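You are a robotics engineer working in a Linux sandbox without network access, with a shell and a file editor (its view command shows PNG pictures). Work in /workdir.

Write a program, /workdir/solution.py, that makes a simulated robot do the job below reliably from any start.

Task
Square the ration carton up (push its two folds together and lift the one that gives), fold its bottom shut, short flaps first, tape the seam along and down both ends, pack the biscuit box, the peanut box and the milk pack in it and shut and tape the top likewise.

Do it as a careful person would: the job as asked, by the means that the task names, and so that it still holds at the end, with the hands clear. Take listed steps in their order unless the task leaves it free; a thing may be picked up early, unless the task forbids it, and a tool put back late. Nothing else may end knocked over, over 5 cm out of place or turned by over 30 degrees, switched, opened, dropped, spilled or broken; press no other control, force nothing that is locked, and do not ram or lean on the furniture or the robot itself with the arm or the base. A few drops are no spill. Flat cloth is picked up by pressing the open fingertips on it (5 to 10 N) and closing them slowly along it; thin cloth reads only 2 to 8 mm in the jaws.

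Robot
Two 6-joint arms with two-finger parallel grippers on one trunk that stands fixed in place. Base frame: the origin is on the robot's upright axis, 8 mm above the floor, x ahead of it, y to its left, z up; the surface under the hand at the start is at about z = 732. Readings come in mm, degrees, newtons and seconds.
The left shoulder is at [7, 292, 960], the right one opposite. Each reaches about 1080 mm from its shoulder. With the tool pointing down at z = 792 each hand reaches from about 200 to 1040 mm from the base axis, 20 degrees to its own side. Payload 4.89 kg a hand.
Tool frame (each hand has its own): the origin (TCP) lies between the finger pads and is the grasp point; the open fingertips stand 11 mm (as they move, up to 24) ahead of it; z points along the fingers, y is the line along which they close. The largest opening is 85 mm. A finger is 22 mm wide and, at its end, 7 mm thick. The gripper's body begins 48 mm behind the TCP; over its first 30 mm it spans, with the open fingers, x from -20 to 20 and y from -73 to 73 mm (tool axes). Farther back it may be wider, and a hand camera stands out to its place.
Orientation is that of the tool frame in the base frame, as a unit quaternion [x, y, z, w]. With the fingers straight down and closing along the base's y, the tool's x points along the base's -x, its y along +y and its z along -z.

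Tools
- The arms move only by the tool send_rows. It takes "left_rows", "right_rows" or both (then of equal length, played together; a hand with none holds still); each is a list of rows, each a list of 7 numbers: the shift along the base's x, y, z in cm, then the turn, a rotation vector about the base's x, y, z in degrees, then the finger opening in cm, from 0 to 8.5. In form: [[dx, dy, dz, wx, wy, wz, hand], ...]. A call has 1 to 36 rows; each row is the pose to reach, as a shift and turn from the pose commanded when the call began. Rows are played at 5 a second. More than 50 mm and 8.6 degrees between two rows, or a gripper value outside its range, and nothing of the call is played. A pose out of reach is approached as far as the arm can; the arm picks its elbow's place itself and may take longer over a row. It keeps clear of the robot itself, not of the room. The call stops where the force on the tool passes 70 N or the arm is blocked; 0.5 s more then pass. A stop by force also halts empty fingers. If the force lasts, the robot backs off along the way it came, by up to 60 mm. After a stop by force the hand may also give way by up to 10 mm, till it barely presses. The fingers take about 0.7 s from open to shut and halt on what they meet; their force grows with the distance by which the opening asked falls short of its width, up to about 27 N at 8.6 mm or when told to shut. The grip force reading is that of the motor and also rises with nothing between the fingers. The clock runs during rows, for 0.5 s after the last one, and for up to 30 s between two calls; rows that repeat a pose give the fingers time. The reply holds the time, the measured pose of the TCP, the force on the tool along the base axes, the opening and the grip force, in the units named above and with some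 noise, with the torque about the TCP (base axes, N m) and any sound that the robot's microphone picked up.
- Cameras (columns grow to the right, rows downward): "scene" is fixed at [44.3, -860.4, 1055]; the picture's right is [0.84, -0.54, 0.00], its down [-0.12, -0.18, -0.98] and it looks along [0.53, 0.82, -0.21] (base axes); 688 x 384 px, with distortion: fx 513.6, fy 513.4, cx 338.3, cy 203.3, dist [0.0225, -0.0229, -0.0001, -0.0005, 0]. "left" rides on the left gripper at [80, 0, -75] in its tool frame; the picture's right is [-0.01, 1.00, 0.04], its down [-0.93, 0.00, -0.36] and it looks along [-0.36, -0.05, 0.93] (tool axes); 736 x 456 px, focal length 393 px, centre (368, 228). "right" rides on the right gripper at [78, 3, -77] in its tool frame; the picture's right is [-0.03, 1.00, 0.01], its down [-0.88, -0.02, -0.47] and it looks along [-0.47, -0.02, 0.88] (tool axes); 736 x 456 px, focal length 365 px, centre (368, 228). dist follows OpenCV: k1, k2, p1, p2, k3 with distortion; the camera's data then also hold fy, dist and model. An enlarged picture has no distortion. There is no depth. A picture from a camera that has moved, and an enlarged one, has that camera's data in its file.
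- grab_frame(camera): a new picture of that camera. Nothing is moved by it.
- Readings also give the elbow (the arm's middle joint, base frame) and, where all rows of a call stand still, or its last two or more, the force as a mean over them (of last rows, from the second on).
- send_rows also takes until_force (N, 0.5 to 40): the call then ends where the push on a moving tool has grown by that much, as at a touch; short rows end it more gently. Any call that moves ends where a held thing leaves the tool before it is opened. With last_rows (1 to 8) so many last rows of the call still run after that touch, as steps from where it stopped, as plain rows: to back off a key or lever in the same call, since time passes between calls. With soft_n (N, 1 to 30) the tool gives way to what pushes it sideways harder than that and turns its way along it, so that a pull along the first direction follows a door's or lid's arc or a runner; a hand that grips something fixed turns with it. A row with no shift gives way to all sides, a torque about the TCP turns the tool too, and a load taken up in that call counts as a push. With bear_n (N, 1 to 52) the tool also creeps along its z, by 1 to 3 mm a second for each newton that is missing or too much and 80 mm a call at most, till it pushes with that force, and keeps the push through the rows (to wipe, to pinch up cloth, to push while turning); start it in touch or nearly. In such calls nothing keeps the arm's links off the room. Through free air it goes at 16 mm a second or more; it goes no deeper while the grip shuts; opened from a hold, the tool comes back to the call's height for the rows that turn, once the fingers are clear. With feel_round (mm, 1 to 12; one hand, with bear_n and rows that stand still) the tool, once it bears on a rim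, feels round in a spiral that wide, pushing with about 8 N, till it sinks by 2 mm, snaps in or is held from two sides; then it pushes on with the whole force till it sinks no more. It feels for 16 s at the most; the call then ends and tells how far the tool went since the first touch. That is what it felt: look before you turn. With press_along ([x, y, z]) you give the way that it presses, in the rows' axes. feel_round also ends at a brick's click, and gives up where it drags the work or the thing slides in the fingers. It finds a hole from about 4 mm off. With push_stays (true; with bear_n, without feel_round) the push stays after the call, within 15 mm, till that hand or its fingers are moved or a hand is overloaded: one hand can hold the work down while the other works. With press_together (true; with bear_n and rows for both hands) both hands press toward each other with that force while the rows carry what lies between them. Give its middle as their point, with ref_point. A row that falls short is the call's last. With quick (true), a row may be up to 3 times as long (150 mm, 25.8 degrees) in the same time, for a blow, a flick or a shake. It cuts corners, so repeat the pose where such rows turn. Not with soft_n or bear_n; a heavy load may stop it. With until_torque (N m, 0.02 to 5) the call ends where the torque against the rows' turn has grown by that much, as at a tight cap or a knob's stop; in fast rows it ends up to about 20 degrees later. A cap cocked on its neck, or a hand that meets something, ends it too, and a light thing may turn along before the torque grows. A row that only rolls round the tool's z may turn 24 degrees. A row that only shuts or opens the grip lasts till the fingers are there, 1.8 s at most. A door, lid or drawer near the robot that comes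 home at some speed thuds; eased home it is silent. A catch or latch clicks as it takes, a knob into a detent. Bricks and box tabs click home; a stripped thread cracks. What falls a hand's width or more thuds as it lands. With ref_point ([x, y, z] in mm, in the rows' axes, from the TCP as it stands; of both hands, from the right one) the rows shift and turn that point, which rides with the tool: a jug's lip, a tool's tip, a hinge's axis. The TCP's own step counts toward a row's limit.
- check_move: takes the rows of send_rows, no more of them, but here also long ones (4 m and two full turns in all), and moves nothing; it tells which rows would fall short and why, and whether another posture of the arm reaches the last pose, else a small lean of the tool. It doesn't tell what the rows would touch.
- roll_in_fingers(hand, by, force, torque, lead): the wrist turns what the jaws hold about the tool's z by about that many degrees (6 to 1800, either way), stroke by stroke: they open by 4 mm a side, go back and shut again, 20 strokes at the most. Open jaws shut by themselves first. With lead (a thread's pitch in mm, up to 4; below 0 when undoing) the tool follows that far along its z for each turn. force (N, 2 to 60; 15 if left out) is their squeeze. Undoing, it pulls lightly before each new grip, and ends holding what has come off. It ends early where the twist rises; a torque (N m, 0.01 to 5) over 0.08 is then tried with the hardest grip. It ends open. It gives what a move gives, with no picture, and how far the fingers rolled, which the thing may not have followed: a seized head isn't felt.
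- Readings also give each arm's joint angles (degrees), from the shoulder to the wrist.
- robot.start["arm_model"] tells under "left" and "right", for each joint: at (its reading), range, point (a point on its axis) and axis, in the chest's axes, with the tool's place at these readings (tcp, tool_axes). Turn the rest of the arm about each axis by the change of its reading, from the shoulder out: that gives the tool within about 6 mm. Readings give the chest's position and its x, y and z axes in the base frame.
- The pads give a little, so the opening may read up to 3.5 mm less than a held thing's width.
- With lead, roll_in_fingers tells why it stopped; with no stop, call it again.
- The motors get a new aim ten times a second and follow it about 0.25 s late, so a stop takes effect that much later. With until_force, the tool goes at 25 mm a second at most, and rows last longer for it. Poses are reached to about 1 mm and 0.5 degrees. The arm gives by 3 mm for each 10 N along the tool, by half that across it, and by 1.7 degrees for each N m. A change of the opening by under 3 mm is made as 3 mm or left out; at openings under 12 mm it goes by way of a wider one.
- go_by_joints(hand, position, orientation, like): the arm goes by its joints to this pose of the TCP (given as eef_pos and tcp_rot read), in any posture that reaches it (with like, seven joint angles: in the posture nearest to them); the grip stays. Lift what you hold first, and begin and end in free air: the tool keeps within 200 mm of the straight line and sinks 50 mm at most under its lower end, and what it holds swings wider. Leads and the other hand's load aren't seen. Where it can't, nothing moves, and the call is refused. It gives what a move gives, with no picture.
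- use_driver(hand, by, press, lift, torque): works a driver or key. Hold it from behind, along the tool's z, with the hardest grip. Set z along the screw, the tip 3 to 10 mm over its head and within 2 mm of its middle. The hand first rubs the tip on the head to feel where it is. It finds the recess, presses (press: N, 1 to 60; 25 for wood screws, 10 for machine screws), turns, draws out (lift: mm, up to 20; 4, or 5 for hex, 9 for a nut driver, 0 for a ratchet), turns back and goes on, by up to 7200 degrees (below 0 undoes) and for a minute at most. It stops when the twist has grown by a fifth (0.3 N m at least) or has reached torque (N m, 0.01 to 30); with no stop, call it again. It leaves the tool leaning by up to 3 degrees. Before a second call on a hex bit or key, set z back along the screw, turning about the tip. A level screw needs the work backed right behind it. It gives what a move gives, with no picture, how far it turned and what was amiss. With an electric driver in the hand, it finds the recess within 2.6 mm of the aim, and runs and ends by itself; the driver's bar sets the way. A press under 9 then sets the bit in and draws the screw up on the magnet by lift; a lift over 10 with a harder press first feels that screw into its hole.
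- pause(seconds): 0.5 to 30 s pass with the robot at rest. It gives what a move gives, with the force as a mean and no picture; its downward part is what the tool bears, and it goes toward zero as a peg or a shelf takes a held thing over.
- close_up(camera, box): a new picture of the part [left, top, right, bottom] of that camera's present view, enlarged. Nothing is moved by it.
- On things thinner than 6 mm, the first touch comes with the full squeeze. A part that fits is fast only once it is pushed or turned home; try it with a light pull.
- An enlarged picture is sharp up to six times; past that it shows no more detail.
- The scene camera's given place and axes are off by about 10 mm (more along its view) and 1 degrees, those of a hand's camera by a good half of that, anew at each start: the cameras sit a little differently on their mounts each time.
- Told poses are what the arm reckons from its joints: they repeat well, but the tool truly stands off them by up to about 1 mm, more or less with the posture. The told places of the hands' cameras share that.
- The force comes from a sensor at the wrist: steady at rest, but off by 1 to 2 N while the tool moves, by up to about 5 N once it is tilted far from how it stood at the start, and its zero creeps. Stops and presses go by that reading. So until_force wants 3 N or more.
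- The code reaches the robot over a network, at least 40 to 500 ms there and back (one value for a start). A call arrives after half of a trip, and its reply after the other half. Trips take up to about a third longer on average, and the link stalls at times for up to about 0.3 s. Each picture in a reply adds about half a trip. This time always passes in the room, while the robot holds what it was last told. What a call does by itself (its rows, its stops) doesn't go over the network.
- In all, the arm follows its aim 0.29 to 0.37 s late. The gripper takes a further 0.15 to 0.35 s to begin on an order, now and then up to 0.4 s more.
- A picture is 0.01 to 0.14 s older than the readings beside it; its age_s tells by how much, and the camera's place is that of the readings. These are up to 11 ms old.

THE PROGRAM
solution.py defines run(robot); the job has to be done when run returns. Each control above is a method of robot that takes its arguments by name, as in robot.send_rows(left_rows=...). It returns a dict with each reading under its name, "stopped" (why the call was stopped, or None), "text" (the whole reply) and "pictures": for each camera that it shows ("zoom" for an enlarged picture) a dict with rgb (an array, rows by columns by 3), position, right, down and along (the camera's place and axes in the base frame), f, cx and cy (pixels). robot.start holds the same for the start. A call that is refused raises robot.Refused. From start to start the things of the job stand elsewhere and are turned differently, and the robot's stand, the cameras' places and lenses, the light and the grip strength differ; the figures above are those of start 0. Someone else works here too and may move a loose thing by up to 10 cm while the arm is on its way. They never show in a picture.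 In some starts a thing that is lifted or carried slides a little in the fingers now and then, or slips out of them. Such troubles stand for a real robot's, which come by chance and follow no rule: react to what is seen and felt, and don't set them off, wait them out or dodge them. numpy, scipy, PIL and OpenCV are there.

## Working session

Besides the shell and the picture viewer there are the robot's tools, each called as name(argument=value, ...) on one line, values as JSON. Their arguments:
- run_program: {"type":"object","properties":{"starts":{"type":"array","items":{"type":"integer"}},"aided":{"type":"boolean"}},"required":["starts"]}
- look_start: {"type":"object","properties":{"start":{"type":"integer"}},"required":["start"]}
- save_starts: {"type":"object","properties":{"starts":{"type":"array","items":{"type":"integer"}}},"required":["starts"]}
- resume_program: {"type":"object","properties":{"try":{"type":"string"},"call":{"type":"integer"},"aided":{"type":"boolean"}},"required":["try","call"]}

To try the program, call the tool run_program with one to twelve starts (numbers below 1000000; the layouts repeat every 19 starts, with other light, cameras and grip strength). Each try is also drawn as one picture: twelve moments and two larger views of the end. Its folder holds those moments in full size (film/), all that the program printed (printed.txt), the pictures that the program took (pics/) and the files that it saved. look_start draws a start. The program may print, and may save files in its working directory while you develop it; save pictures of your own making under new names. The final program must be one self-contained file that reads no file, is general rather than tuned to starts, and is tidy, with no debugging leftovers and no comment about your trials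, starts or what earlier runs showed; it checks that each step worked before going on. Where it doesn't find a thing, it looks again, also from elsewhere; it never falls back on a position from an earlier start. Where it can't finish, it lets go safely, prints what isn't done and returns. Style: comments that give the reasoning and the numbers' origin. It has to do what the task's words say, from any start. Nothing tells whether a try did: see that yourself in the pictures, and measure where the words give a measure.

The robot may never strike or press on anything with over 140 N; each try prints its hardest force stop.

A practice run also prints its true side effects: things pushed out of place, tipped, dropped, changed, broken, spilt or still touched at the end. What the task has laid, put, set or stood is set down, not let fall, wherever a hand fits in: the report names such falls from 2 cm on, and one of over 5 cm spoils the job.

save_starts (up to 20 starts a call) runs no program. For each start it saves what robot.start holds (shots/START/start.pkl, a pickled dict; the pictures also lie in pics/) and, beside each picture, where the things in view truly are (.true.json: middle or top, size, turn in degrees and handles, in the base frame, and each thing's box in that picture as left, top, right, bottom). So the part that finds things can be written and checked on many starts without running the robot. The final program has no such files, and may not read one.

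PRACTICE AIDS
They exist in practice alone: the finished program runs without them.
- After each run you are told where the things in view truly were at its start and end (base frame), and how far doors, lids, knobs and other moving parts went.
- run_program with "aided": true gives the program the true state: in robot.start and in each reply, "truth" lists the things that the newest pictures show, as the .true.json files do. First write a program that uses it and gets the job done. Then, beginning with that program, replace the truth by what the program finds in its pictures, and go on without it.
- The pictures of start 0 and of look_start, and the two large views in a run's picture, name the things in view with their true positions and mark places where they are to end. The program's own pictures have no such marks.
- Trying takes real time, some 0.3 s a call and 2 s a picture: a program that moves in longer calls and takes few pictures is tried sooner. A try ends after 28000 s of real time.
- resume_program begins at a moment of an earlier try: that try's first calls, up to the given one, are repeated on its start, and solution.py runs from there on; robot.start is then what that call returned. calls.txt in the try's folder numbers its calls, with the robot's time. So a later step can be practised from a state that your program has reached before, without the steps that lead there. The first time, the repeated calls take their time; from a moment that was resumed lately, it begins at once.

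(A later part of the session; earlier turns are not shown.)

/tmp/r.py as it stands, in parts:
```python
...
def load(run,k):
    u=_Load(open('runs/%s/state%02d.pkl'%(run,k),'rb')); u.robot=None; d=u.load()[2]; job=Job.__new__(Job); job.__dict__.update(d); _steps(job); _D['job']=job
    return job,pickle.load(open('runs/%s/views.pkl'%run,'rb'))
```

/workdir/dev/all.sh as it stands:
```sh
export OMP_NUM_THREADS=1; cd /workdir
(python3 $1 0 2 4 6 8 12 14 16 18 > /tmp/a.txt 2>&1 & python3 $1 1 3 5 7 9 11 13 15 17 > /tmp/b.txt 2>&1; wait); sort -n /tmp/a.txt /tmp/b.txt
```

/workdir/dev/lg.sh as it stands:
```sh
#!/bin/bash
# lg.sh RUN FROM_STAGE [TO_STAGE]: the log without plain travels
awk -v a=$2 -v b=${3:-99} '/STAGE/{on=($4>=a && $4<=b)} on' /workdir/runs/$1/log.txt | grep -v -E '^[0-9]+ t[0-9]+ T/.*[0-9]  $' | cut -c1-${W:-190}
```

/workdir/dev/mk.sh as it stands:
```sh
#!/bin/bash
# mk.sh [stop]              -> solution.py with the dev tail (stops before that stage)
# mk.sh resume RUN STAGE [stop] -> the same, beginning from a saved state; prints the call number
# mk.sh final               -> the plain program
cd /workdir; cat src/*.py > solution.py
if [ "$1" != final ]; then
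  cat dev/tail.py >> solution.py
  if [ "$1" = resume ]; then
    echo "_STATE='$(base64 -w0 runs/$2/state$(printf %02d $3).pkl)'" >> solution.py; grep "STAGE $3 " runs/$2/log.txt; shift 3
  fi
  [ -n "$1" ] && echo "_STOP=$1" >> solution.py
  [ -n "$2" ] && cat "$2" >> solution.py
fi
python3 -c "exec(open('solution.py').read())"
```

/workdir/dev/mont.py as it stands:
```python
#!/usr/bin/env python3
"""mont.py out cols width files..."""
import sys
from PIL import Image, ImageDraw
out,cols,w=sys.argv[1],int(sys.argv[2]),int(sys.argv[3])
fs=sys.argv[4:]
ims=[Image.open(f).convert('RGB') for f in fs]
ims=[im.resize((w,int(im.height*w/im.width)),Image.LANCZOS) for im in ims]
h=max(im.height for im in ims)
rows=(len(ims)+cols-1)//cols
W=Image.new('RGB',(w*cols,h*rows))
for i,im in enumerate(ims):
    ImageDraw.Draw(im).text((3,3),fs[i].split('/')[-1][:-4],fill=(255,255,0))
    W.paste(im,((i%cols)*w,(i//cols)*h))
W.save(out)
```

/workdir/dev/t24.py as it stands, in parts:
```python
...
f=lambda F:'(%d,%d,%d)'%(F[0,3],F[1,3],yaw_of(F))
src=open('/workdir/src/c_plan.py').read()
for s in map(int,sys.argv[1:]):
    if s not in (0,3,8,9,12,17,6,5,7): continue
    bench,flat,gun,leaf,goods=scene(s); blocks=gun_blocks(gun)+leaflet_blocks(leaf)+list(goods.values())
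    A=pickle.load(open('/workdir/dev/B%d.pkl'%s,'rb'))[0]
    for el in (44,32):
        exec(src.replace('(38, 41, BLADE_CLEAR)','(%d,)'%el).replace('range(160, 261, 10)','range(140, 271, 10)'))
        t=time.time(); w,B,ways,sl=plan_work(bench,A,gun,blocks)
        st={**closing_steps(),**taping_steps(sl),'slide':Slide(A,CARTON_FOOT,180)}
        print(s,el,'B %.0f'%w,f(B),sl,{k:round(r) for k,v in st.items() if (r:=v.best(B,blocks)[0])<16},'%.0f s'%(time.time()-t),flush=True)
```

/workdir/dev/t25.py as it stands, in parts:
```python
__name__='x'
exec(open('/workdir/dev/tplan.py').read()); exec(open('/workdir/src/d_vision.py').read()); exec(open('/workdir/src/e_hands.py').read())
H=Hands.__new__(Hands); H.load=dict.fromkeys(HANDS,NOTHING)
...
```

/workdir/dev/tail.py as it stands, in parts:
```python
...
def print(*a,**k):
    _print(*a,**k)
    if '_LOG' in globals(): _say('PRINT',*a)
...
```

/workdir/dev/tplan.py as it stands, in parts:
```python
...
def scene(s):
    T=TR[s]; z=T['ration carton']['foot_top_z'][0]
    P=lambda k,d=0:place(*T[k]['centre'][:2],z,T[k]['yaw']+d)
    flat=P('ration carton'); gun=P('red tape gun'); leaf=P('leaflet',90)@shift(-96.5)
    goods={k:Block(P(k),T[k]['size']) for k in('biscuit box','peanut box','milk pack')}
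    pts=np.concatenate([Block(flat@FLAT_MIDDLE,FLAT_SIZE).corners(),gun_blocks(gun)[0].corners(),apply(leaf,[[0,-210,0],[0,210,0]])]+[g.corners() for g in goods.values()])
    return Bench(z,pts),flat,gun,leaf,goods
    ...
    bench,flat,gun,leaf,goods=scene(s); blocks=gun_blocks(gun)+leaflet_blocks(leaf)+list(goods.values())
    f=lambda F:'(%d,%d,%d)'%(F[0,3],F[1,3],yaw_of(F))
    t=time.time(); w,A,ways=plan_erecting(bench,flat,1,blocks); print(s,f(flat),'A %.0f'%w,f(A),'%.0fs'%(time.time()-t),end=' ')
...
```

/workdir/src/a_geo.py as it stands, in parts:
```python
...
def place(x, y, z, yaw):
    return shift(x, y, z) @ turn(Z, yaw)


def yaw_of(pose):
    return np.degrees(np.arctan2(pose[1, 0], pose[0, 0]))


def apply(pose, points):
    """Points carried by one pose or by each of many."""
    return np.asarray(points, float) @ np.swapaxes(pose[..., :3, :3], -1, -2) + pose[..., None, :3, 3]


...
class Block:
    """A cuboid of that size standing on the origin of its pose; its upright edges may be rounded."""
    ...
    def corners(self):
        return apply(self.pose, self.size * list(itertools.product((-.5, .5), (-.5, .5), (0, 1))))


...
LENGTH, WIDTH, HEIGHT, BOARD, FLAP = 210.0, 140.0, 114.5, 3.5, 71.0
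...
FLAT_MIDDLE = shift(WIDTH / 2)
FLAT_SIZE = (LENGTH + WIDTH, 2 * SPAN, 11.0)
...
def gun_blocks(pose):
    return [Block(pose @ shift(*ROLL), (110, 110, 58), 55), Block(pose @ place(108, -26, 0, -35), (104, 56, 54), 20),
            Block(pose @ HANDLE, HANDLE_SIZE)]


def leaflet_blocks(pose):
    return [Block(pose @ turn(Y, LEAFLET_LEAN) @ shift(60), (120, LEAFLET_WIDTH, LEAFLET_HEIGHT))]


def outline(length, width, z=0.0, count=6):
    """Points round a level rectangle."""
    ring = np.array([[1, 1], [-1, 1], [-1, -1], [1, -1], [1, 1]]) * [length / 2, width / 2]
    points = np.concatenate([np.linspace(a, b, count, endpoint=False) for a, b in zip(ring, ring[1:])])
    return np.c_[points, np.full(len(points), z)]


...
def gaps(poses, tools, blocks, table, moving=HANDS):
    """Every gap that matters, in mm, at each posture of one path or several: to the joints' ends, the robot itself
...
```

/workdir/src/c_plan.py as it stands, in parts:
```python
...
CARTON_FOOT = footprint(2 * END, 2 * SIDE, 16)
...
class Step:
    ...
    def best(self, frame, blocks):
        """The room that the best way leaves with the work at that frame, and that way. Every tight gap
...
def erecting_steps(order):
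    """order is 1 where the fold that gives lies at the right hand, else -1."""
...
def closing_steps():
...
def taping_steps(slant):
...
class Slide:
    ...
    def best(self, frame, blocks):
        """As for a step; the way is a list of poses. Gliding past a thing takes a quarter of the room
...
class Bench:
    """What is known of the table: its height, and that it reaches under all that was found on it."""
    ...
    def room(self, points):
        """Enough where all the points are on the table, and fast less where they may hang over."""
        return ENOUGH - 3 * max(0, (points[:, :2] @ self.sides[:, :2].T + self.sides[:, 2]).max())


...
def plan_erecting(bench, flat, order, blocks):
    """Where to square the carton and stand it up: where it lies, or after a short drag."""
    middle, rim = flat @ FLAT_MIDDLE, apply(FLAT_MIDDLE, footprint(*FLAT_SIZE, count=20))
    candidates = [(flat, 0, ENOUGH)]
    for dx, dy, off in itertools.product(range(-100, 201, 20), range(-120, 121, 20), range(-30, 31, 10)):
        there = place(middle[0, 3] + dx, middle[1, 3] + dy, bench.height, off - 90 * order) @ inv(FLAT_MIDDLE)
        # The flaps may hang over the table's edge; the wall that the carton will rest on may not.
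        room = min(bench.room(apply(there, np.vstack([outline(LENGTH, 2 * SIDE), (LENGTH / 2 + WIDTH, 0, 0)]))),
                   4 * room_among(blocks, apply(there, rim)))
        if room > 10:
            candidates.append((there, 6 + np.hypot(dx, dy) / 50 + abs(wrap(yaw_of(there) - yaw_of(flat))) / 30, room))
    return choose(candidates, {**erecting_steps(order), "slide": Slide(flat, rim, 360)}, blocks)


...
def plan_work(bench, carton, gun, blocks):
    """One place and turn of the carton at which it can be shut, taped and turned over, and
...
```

View /workdir/dev/m.png

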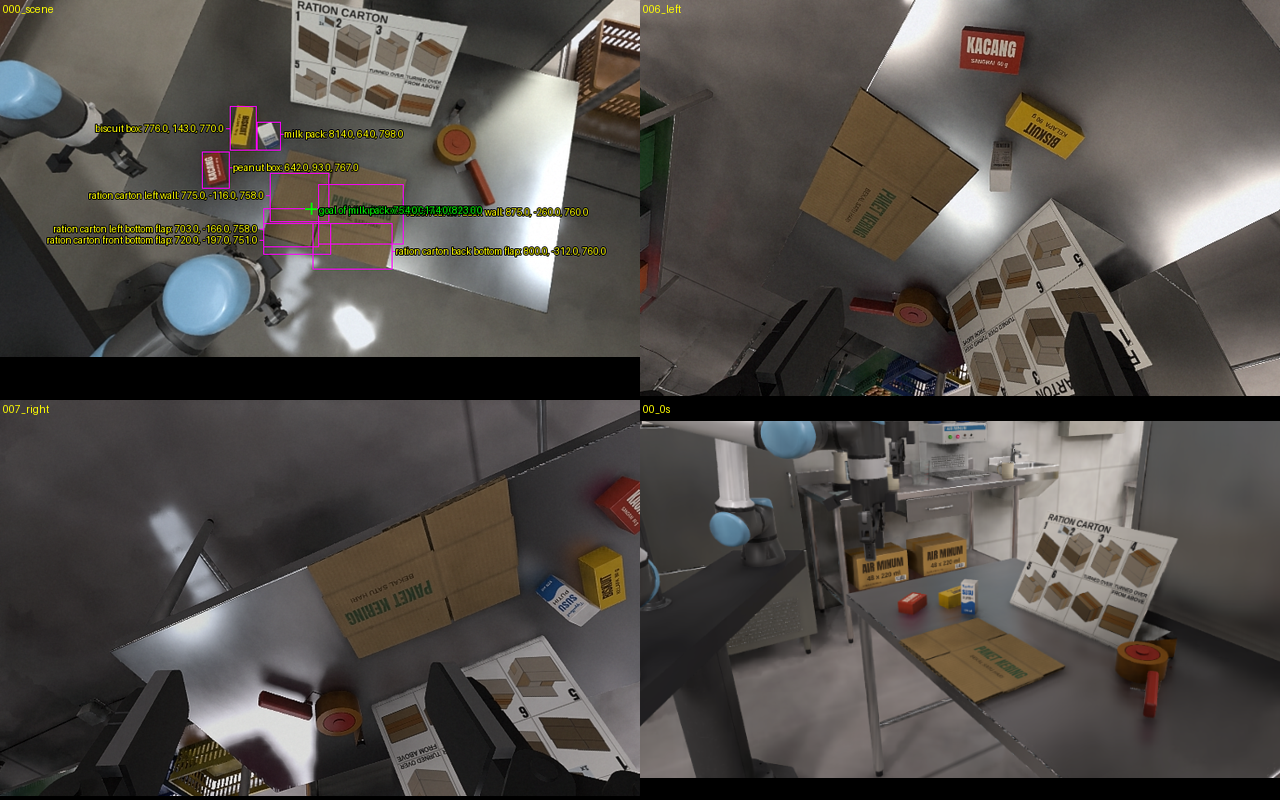

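```bash
cd /workdir && ls shots | head -30; python3 - <<'EOF'
import pickle,json,glob
s=pickle.load(open('/workdir/shots/10/start.pkl','rb'))
m=s['arm_model']['right']
print(m if len(str(m))<2500 else str(m)[:2500]); print(s['chest position'] if 'chest position' in s else [k for k in s])
for f in glob.glob('/workdir/shots/10/pics/*.true.json'):
    print(f,[t['name'] for t in json.load(open(f))] if isinstance(json.load(open(f)),list) else json.load(open(f)).keys())
EOF
```

```text
0
1
10
11
12
13
14
15
16
17
18
19
2
20
21
24
25
26
27
28
29
3
37
38
39
4
40
43
44
45
{'at': [2.97, 11.63, 0.0, 92.83, 104.41, 90.02, 2.96], 'range': [[-170.0, 170.0], [-95.0, 112.0], [0.0, 0.0], [2.0, 164.0], [-66.0, 273.0], [-170.0, 170.0], [-175.0, 175.0]], 'point': [[60.0, -420.0, 0.0], [52.9, -282.2, 0.0], [52.9, -282.2, 0.0], [145.2, -408.6, 416.3], [524.3, -388.9, 318.4], [517.7, -262.1, 318.4], [617.5, -257.0, 218.3]], 'axis': [[0.0, 0.0, 1.0], [-0.0518, 0.9987, 0.0], [0.0, 0.0, 0.0], [-0.0518, 0.9987, 0.0], [0.0518, -0.9987, 0.0], [-0.9987, -0.0518, 0.0008], [-0.0008, -0.0003, -1.0]], 'slides': [False, False, False, False, False, False, False], 'tcp': [617.4, -257.0, 76.3], 'tool_axes': [[-1.0, -0.0002, 0.0008], [-0.0002, 1.0, -0.0003], [-0.0008, -0.0003, -1.0]]}
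[0.1, 0.1, 960.1]
/workdir/shots/10/pics/000_scene.true.json dict_keys(['time_s', 'things'])
/workdir/shots/10/pics/000_right.true.json dict_keys(['time_s', 'things'])
/workdir/shots/10/pics/000_left.true.json dict_keys(['time_s', 'things'])
```

```bash
cd /workdir && dev/mk.sh 3
```

```text
(no output)
```

run_program(starts=[10,29], aided=true)

```text
start 10: the program ran to its end; ended at 258 s after 157 calls; force stops 0; side effects: none; picture: runs/049_start10/film.png
truly, at the start (base frame, mm): ration carton middle [795.0, -145.0, 751.0], turned -55.0 degrees; biscuit box middle [776.0, 142.0, 770.0], turned -137.0 degrees; ration carton inside top [754.0, -174.0, 823.0], turned -55.0 degrees; peanut box middle [643.0, 93.0, 767.0], turned 66.0 degrees; milk pack middle [814.0, 63.0, 798.0], turned -16.0 degrees; ration carton left bottom flap middle [703.0, -167.0, 758.0], turned to 0.0 degrees (shut 90.0, open 0.0); ration carton front bottom flap middle [720.0, -198.0, 751.0], turned to 0.0 degrees (shut 90.0, open 0.0); ration carton back bottom flap middle [800.0, -312.0, 760.0], turned to 0.0 degrees (shut 90.0, open 0.0); ration carton left wall middle [775.0, -117.0, 758.0], turned to 2.0 degrees (shut 90.0, open 0.0); ration carton right bottom flap middle [824.0, -339.0, 754.0], turned to -0.0 degrees (shut 90.0, open 0.0); ration carton back wall middle [875.0, -260.0, 760.0], turned to 178.0 degrees (shut 90.0, open 0.0); ration carton right wall middle [895.0, -289.0, 754.0], turned to 2.0 degrees (shut 90.0, open 0.0); ration carton left top flap middle [846.0, -66.0, 758.0], turned to 0.0 degrees (shut 90.0, open 0.0); ration carton front top flap middle [870.0, -93.0, 751.0], turned to 0.0 degrees (shut 90.0, open 0.0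); ration carton back top flap middle [950.0, -207.0, 760.0], turned to 0.0 degrees (shut 90.0, open 0.0); ration carton right top flap middle [967.0, -238.0, 754.0], turned to -0.0 degrees (shut 90.0, open 0.0)
truly, at the end (base frame, mm): ration carton middle [754.0, -117.0, 751.0], turned -80.0 degrees; biscuit box middle [776.0, 142.0, 770.0], turned -137.0 degrees; ration carton inside top [705.0, -126.0, 823.0], turned -80.0 degrees; peanut box middle [643.0, 93.0, 767.0], turned 66.0 degrees; milk pack middle [814.0, 63.0, 798.0], turned -16.0 degrees
truly, parts that move: ration carton left bottom flap turns from 90 (shut) to 0 (open) degrees: 0 at the start, 0 to 0 on the way, 0 at the end; ration carton front bottom flap turns from 90 (shut) to 0 (open) degrees: 0 at the start, 0 to 0.1 on the way, 0.1 at the end; ration carton back bottom flap turns from 90 (shut) to 0 (open) degrees: 0 at the start, 0 to 0 on the way, 0 at the end; ration carton left wall turns from 90 (shut) to 0 (open) degrees: 2 at the start, 2 to 2 on the way, 2 at the end; ration carton right bottom flap turns from 90 (shut) to 0 (open) degrees: -0 at the start, -0 to -0 on the way, -0 at the end; ration carton back wall turns from 90 (shut) to 0 (open) degrees: 178 at the start, 178 to 178 on the way, 178 at the end; ration carton right wall turns from 90 (shut) to 0 (open) degrees: 2 at the start, 2 to 2 on the way, 2 at the end; ration carton left top flap turns from 90 (shut) to 0 (open) degrees: 0 at the start, 0 to 0 on the way, 0 at the end
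Letting go, because a finger came down on something.
Letting go, because the table was not felt.
Letting go, because the table was not felt.
Letting go, because the table was not felt.
Not done: square the carton up; stand it bottom up; slide it to where there is room; fold the bottom's short flaps; fold the bottom's long flaps; tape the bottom; tip the carton onto its end; set it upright; slide it clear of the goods; open its top; pack the biscuit box; pack the peanut box; pack the milk pack; slide the carton back; fold the top's short flaps; fold the top's long flaps; tape the top; take the hands away
real 254

start 29: the program ran to its end; ended at 229 s after 143 calls; force stops 0; side effects: none; picture: runs/049_start29/film.png
truly, at the start (base frame, mm): ration carton middle [795.0, -145.0, 751.0], turned -55.0 degrees; biscuit box middle [776.0, 143.0, 770.0], turned -137.0 degrees; ration carton inside top [754.0, -174.0, 823.0], turned -55.0 degrees; peanut box middle [642.0, 93.0, 767.0], turned 67.0 degrees; milk pack middle [814.0, 64.0, 798.0], turned -16.0 degrees; ration carton left bottom flap middle [703.0, -166.0, 758.0], turned to 0.0 degrees (shut 90.0, open 0.0); ration carton front bottom flap middle [720.0, -197.0, 751.0], turned to 0.0 degrees (shut 90.0, open 0.0); ration carton back bottom flap middle [800.0, -312.0, 760.0], turned to 0.0 degrees (shut 90.0, open 0.0); ration carton left wall middle [775.0, -116.0, 758.0], turned to 2.0 degrees (shut 90.0, open 0.0); ration carton back wall middle [875.0, -260.0, 760.0], turned to 178.0 degrees (shut 90.0, open 0.0)
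truly, at the end (base frame, mm): ration carton middle [769.0, -116.0, 751.0], turned -79.0 degrees; biscuit box middle [776.0, 143.0, 770.0], turned -137.0 degrees; ration carton inside top [721.0, -126.0, 823.0], turned -79.0 degrees; peanut box middle [642.0, 93.0, 767.0], turned 67.0 degrees; milk pack middle [814.0, 64.0, 798.0], turned -16.0 degrees
truly, parts that move: ration carton left bottom flap turns from 90 (shut) to 0 (open) degrees: 0 at the start, 0 to 0 on the way, 0 at the end; ration carton front bottom flap turns from 90 (shut) to 0 (open) degrees: 0 at the start, 0 to 0 on the way, 0 at the end; ration carton back bottom flap turns from 90 (shut) to 0 (open) degrees: 0 at the start, 0 to 0 on the way, 0 at the end; ration carton left wall turns from 90 (shut) to 0 (open) degrees: 2 at the start, 2 to 2 on the way, 2 at the end; ration carton back wall turns from 90 (shut) to 0 (open) degrees: 178 at the start, 178 to 178 on the way, 178 at the end; ration carton left top flap turns from 90 (shut) to 0 (open) degrees: 0 at the start, 0 to 0 on the way, 0 at the end; ration carton front top flap turns from 90 (shut) to 0 (open) degrees: 0 at the start, 0 to 0 on the way, 0 at the end; ration carton back top flap turns from 90 (shut) to 0 (open) degrees: 0 at the start, 0 to 0 on the way, 0 at the end
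Letting go, because the table was not felt.
Letting go, because the table was not felt.
Letting go, because the table was not felt.
Letting go, because the table was not felt.
Not done: square the carton up; stand it bottom up; slide it to where there is room; fold the bottom's short flaps; fold the bottom's long flaps; tape the bottom; tip the carton onto its end; set it upright; slide it clear of the goods; open its top; pack the biscuit box; pack the peanut box; pack the milk pack; slide the carton back; fold the top's short flaps; fold the top's long flaps; tape the top; take the hands away
real 213
```

```bash
cd /workdir; for r in 049_start10 049_start29; do grep -E "fit locate/search|spot find_l|plan A|fit survey" runs/$r/log.txt | cut -c1-130; done; W=140 dev/lg.sh 049_start10 1 1 | grep -v " = " | head -24; python3 dev/mont.py dev/m.png 2 640 $(ls runs/049_start10/film/* | sed -n '8p;10p')
```

```text
25 # fit survey/find_things/persist (793.2 -145.9 749.6 -54.9) [] 0.86 from (794.0 -144.0 738.0 -54.0)
29 # spot find_leaflet/survey/find_things (1081.1 -38.6 749.6 42.0) 0.56
38 # fit locate/search/survey (1198.3 -320.8 749.6 69.1) [] 0.86 from 
47 # fit locate/search/survey (775.7 141.1 749.6 -136.8) [115.1  46.2  40.4] 0.97 from 
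56 # fit locate/search/survey (641.6 92.3 749.6 66.3) [85.  49.9 34.1] 0.95 from 
65 # fit locate/search/survey (812.9 62.5 749.6 164.7) [41.1 33.  97.4] 0.92 from 
69 # plan A 6 (761.1 -134.5 749.6 -80.0)
99 # plan A 7 (750.7 -115.8 749.6 -80.0)
129 # plan A 4 (752.6 -118.3 749.6 -79.8)
145 # plan A 4 (752.6 -118.1 749.6 -79.8)
25 # fit survey/find_things/persist (794.6 -145.1 751.3 -54.8) [] 0.77 from (806.0 -150.0 738.0 -54.0)
29 # spot find_leaflet/survey/find_things (1081.1 -32.6 751.3 42.0) 0.44
38 # fit locate/search/survey (1201.0 -320.4 751.3 69.6) [] 0.84 from 
47 # fit locate/search/survey (777.1 142.2 751.3 43.1) [116.8  46.8  38.7] 0.95 from 
56 # fit locate/search/survey (642.8 92.9 751.3 66.6) [85.8 50.2 32.5] 0.91 from 
65 # fit locate/search/survey (813.7 63.5 751.3 163.6) [41.7 33.4 96.4] 0.94 from 
69 # plan A 5 (763.5 -114.9 751.3 -80.0)
99 # plan A -1 (769.8 -116.5 751.3 -78.7)
115 # plan A -1 (769.6 -116.8 751.3 -78.7)
131 # plan A -1 (769.7 -116.9 751.3 -78.7)
69 # STAGE 1 square the carton up
69 # plan A 6 (761.1 -134.5 749.6 -80.0)
73 # fit still_there/hover/drag_flat (794.1 -148.2 749.6 -54.9) [] 0.43 from (792.7 -146.3 749.6 -54.7)
73 # still carton hover/drag_flat/square_up 0.43
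74 t106 drag_flat/square_up/persist L(1.4 -0.4 -0.1) R(-0.9 0.4 0.1) g29,29 w 0.0 0.0  
75 t108 touch/drag_flat/square_up L(1.7 -0.6 0.8) R(-1.2 0.6 0.3) g26,29 w 0.0 0.0  ['stopped in row 7 (left hand): touch']
76 t110 touch/drag_flat/square_up L(1.4 -0.6 0.2) R(0.0 0.9 2.3) g26,26 w 0.0 0.0  ['stopped in row 5 (right hand): touch']
77 t112 drag_flat/square_up/persist L(1.3 -0.4 2.4) R(-1.6 1.0 6.9) g26,26 w 0.0 0.0  
78 t115 drag_flat/square_up/persist L(1.9 -0.6 3.1) R(3.8 0.5 4.9) g26,26 w 0.0 0.0  
79 t116 drag_flat/square_up/persist L(1.1 -0.7 -1.0) R(0.4 1.6 -0.7) g29,29 w 0.0 0.0  
83 # fit locate_carton/drag_flat/square_up (766.9 -136.7 749.6 -76.6) [] 0.78 from (761.1 -134.5 749.6 -80.0)
83 # way square (-15,) 19
87 # fit still_there/hover/square_up (769.2 -138.1 749.6 -77.2) [] 0.37 from (766.9 -136.7 749.6 -76.6)
87 # still carton hover/square_up/persist 0.37
88 t127 square_up/persist L(0.0 0.0 -0.7) R(-0.2 -0.3 0.8) g29,28 w 0.0 0.0  
89 t129 touch/square_up/persist L(0.2 -0.2 0.5) R(-0.2 -0.1 0.7) g29,29 w 0.0 0.0  ['stopped in row 6 (left hand): touch']
90 t132 touch/square_up/persist L(0.3 -0.1 -0.2) R(-0.5 0.2 0.5) g28,29 w 0.0 0.0  ['stopped in row 9 (right hand): touch']
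90 # PRINT Letting go, because a finger came down on something.
91 t134 let_go/persist L(0.4 -0.1 -0.6) R(-0.1 1.0 0.2) g29,29 w 0.0 0.0  
92 t137 let_go/persist L(0.6 0.1 -0.5) R(0.1 1.3 -0.1) g29,30 w 0.0 0.0  
93 t141 let_go/persist L(0.3 0.2 -0.6) R(0.0 0.9 -0.4) g30,29 w 0.0 0.0  
99 # fit locate_carton/put_in_order/persist (766.7 -136.6 749.6 -76.6) [] 0.80 from (766.9 -136.7 749.6 -76.6)
99 # plan A 7 (750.7 -115.8 749.6 -80.0)
103 # fit still_there/hover/drag_flat (768.8 -137.5 749.6 -77.1) [] 0.44 from (766.7 -136.6 749.6 -76.6)
```

View /workdir/dev/m.png

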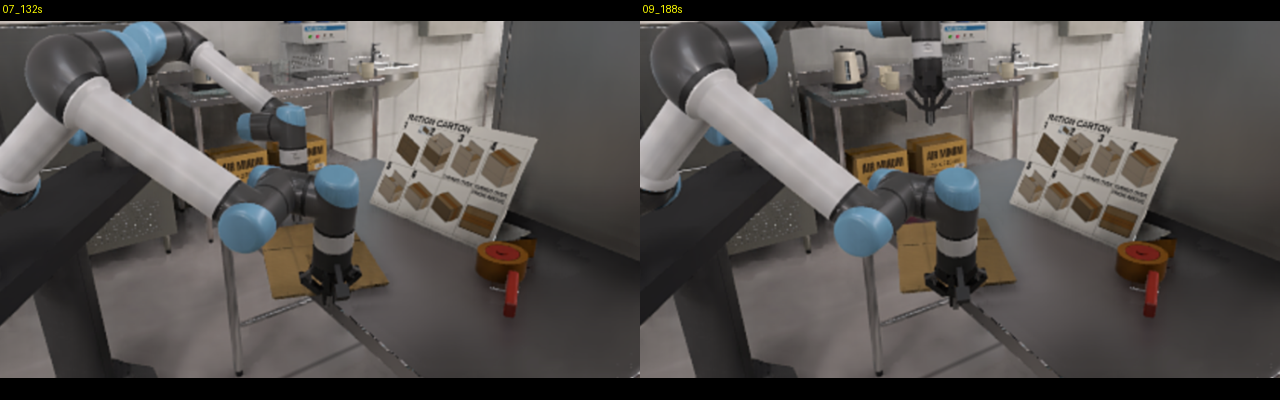

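```bash
cd /workdir && cat > dev/t26.py <<'EOF'
__name__='x'
exec(open('/workdir/dev/tplan.py').read())
import json
np.set_printoptions(suppress=True,precision=0,linewidth=170)
def back(f,px):
    j=json.load(open(f)); d=np.array(j['along'])+np.array(j['right'])*(px[0]-j['cx'])/j['f']+np.array(j['down'])*(px[1]-j['cy'])/j['f']
    return (j['position']+d*(749-j['position'][2])/d[2])[:2]
k=736/640
print([back('runs/026_start10/pics/007_right.json',np.array(p)*k) for p in ((110,251),(305,163),(512,71),(638,16))],[back('runs/026_start10/pics/006_left.json',np.array(p)*k) for p in ((273,0),(228,85))])
bench,flat,gun,leaf,goods=scene(10); print(Block(flat@FLAT_MIDDLE,FLAT_SIZE).corners()[::2,:2],leaf[:2,3],yaw_of(leaf))
blocks=leaflet_blocks(leaf)+list(goods.values())
names='stretch fold swing roll pitch body self table leaf bisc pea milk'.split()
def why(st,F):
    r,way=st.best(F,blocks); P=F@st.paths[st.options.index(way)]
    G=gaps({h:P[:,k] for k,h in enumerate(st.tools)},st.tools,blocks,F[2,3]).min(1); N=[h[0]+'.'+n for h in st.tools for n in names]+['arms']
    return ' '.join('%s %.0f'%(N[i],G[i]) for i in np.argsort(G)[:3] if G[i]<25)
wa,A,ways=plan_erecting(bench,flat,1,blocks); print('A',wa,A[:2,3],yaw_of(A),{k:why(v,A) for k,v in erecting_steps(1).items()})
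gun=place(1040,-380,gun[2,3],10)
w,B,ways,sl=plan_work(bench,A,gun,blocks); print('B',w,B[:2,3],yaw_of(B),sl,'bench',bench.room(apply(B,CARTON_FOOT)),{k:why(v,B) for k,v in {**closing_steps(),**taping_steps(sl)}.items()})
EOF
python3 dev/t26.py
```

```text
[array([1070., -776.]), array([ 824., -421.]), array([ 623., -128.]), array([522.,  22.])] [array([552.,   6.]), array([ 635., -118.])]
[[ 631. -132.]
 [ 838.   14.]
 [ 832. -418.]
 [1039. -273.]] [1092.  -40.] 40.0
A 5.429238949126443 [ 763. -133.] -80.0 {'square': 'l.pea 22', 'stand': 'r.stretch 5 l.pea 6 l.milk 8'}
B -6.841990298052451 [744. -72.] 160.0 45 bench 4.641222837960754 {'over': 'l.stretch -7 l.milk -1 l.bisc 21', 'short': 'arms 8', 'long': 'l.milk 12', 'spread': 'l.milk 22', 'tape end': '', 'tape start': ''}
```

```bash
cd /workdir && python3 - <<'EOF'
s=open('dev/t26.py').read()
s=s[:s.index('k=736/640')]+s[s.index('bench,flat,gun'):s.index('wa,A,ways')]
s+='''
src=open('/workdir/src/c_plan.py').read()
gun=place(1040,-380,gun[2,3],10)
for tag,rep,nomilk in [('fine',1,0),('nomilk',0,1)][int(sys.argv[1]):][:1]:
    if nomilk: blocks[3]=Block(place(2000,0,749,0),(1,1,1))
    if rep: exec(src.replace('range(360, 841, 24), range(-360, 61, 24), range(160, 261, 10)','range(684, 881, 12), range(-264, 13, 12), range(140, 261, 10)'))
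    wa,A,ways=plan_erecting(bench,flat,1,blocks); print(tag,'A',wa,A[:2,3],yaw_of(A),{k:why(v,A) for k,v in erecting_steps(1).items()})
    w,B,ways,sl=plan_work(bench,A,gun,blocks); print(tag,'B',w,B[:2,3],yaw_of(B),sl,'bench',bench.room(apply(B,CARTON_FOOT)),{k:why(v,B) for k,v in {**closing_steps(),**taping_steps(sl)}.items()})
'''
open('dev/t27.py','w').write(s)
EOF
export OMP_NUM_THREADS=1; (python3 dev/t27.py 0 & python3 dev/t27.py 1; wait) | grep -v "^ *\["
```

```text
nomilk A 15.074125601021649 [ 795. -132.] -90.0 {'square': 'l.bisc 24', 'stand': 'l.bisc 18 l.table 22'}
nomilk B 3.7448688618033366 [744. -72.] 160.0 45 bench 4.641222837960754 {'over': 'r.table 7 l.stretch 12 l.bisc 13', 'short': 'arms 8', 'long': '', 'spread': '', 'tape end': '', 'tape start': ''}
fine A 5.429238949126443 [ 763. -133.] -80.0 {'square': 'l.pea 22', 'stand': 'r.stretch 5 l.pea 6 l.milk 8'}
fine B -6.841990298052451 [744. -72.] 160.0 45 bench 4.641222837960754 {'over': 'l.stretch -7 l.milk -1 l.bisc 21', 'short': 'arms 8', 'long': 'l.milk 12', 'spread': 'l.milk 22', 'tape end': '', 'tape start': ''}
```

```bash
cd /workdir && cat > dev/t28.py <<'EOF'
__name__='x'
exec(open('/workdir/dev/tplan.py').read())
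f=lambda F:'(%d,%d,%d)'%(F[0,3],F[1,3],yaw_of(F))
src=open('/workdir/src/c_plan.py').read()
for s in list(map(int,sys.argv[1:]))+[10]*('1' in sys.argv):
    bench,flat,gun,leaf,goods=scene(s); blocks=gun_blocks(gun)+leaflet_blocks(leaf)+list(goods.values()); out=[]
    for rep in ('(LENGTH / 2 + WIDTH, 0, 0)','outline(24, 50) + (LENGTH / 2 + WIDTH + 25) * X'):
        exec(src.replace('(LENGTH / 2 + WIDTH, 0, 0)',rep))
        if 'outline' in rep:
            bench=Bench(bench.height,np.concatenate([Block(flat@FLAT_MIDDLE,FLAT_SIZE).corners(),gun_blocks(gun)[0].corners(),gun_blocks(gun)[2].corners(),apply(leaf,[[0,-210,0],[0,210,0]])]+[g.corners() for g in goods.values()]))
        wa,A,ways=plan_erecting(bench,flat,1,blocks); p=apply(A,[(LENGTH/2+WIDTH+35,ways['square'][0],0),(-LENGTH/2-35,ways['square'][0],0)])
        out.append('%.0f %s out %s'%(wa,f(A) if ways['slide'] else 'stay',(p[:,:2]@bench.sides[:,:2].T+bench.sides[:,2]).max(1).round()))
    print(s,*out)
EOF
bash dev/all.sh dev/t28.py
```

```text
0 30 (487,-226,-100) out [ -36. -196.] 30 (487,-226,-100) out [ -93. -196.]
1 17 (656,-179,-100) out [ 20. -69.] 17 (656,-179,-100) out [-10. -69.]
2 19 (615,-130,-59) out [-93. -29.] 19 (615,-130,-59) out [-93. -29.]
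3 21 (388,-125,-59) out [-129.  -37.] 21 (388,-125,-59) out [-129.  -37.]
4 17 (585,-196,-100) out [ -28. -140.] 17 (585,-196,-100) out [ -61. -140.]
5 30 (699,-200,-80) out [ 13. -57.] 30 (699,-200,-80) out [-23. -57.]
6 18 (701,-218,-90) out [-15. -64.] 20 (693,-239,-100) out [ -50. -116.]
7 35 (619,-207,-70) out [-31. -51.] 35 (619,-207,-70) out [-86. -51.]
8 32 (411,-208,-80) out [ -60. -179.] 32 (411,-208,-80) out [-129. -179.]
9 33 (658,-171,-70) out [-187.  -13.] 33 (658,-171,-70) out [-187.  -13.]
10 5 (762,-133,-80) out [ 39. -96.] -1 (782,-113,-80) out [  11. -119.]
11 20 (522,-186,-100) out [ -16. -129.] 20 (522,-186,-100) out [ -66. -129.]
12 23 (419,-129,-70) out [-125.  -41.] 23 (419,-129,-70) out [-125.  -41.]
13 27 (573,-12,-100) out [-79. -97.] 27 (573,-12,-100) out [-101.  -97.]
14 35 (402,-153,-70) out [-132.  -43.] 35 (402,-153,-70) out [-132.  -43.]
15 35 stay out [-89. -76.] 35 stay out [-127.  -76.]
16 35 (533,-204,-90) out [ -79. -148.] 35 (533,-204,-90) out [ -90. -148.]
17 34 (396,-124,-70) out [-147.  -61.] 34 (396,-124,-70) out [-158.  -61.]
18 35 (670,-166,-90) out [-147. -181.] 35 (606,-171,-70) out [-155.  -56.]
```

```bash
cd /workdir && wc -l src/* && ls dev | head -80 && cat dev/mk.sh
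```

```text
   251 src/a_geo.py
   205 src/b_paths.py
   308 src/c_plan.py
   365 src/d_vision.py
   211 src/e_hands.py
   199 src/f_scene.py
   539 src/g_job.py
  2078 total
B0.pkl
B1.pkl
B11.pkl
B12.pkl
B13.pkl
B14.pkl
B15.pkl
B16.pkl
B17.pkl
B18.pkl
B2.pkl
B3.pkl
B4.pkl
B5.pkl
B6.pkl
B7.pkl
B8.pkl
B9.pkl
all.sh
all_scene.png
cstat.py
e1.py
e10.py
e11.py
e12.py
e13.py
e14.py
e15.py
e16.py
e17.py
e18.py
e19.py
e2.py
e20.py
e3.py
e4.py
e5.py
e6.py
e7.py
e8.py
e9.py
ed.py
feas.py
fitbody.py
fits.py
fitself.py
geo.py
kin.py
lay.py
lg.sh
lib0.py
m.png
m2.png
mk.sh
mktruth.py
mont.py
off.py
st.py
sum.sh
t1.py
t10.py
t11.py
t12.py
t13.py
t14.py
t15.py
t16.py
t17.py
t18.py
t19.py
t2.py
t20.py
t21.py
t22.py
t23.py
t24.py
t25.py
t26.py
t27.py
t28.py
#!/bin/bash
# mk.sh [stop]              -> solution.py with the dev tail (stops before that stage)
# mk.sh resume RUN STAGE [stop] -> the same, beginning from a saved state; prints the call number
# mk.sh final               -> the plain program
cd /workdir; cat src/*.py > solution.py
if [ "$1" != final ]; then
  cat dev/tail.py >> solution.py
  if [ "$1" = resume ]; then
    echo "_STATE='$(base64 -w0 runs/$2/state$(printf %02d $3).pkl)'" >> solution.py; grep "STAGE $3 " runs/$2/log.txt; shift 3
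  fi
  [ -n "$1" ] && echo "_STOP=$1" >> solution.py
  [ -n "$2" ] && cat "$2" >> solution.py
fi
python3 -c "exec(open('solution.py').read())"
```

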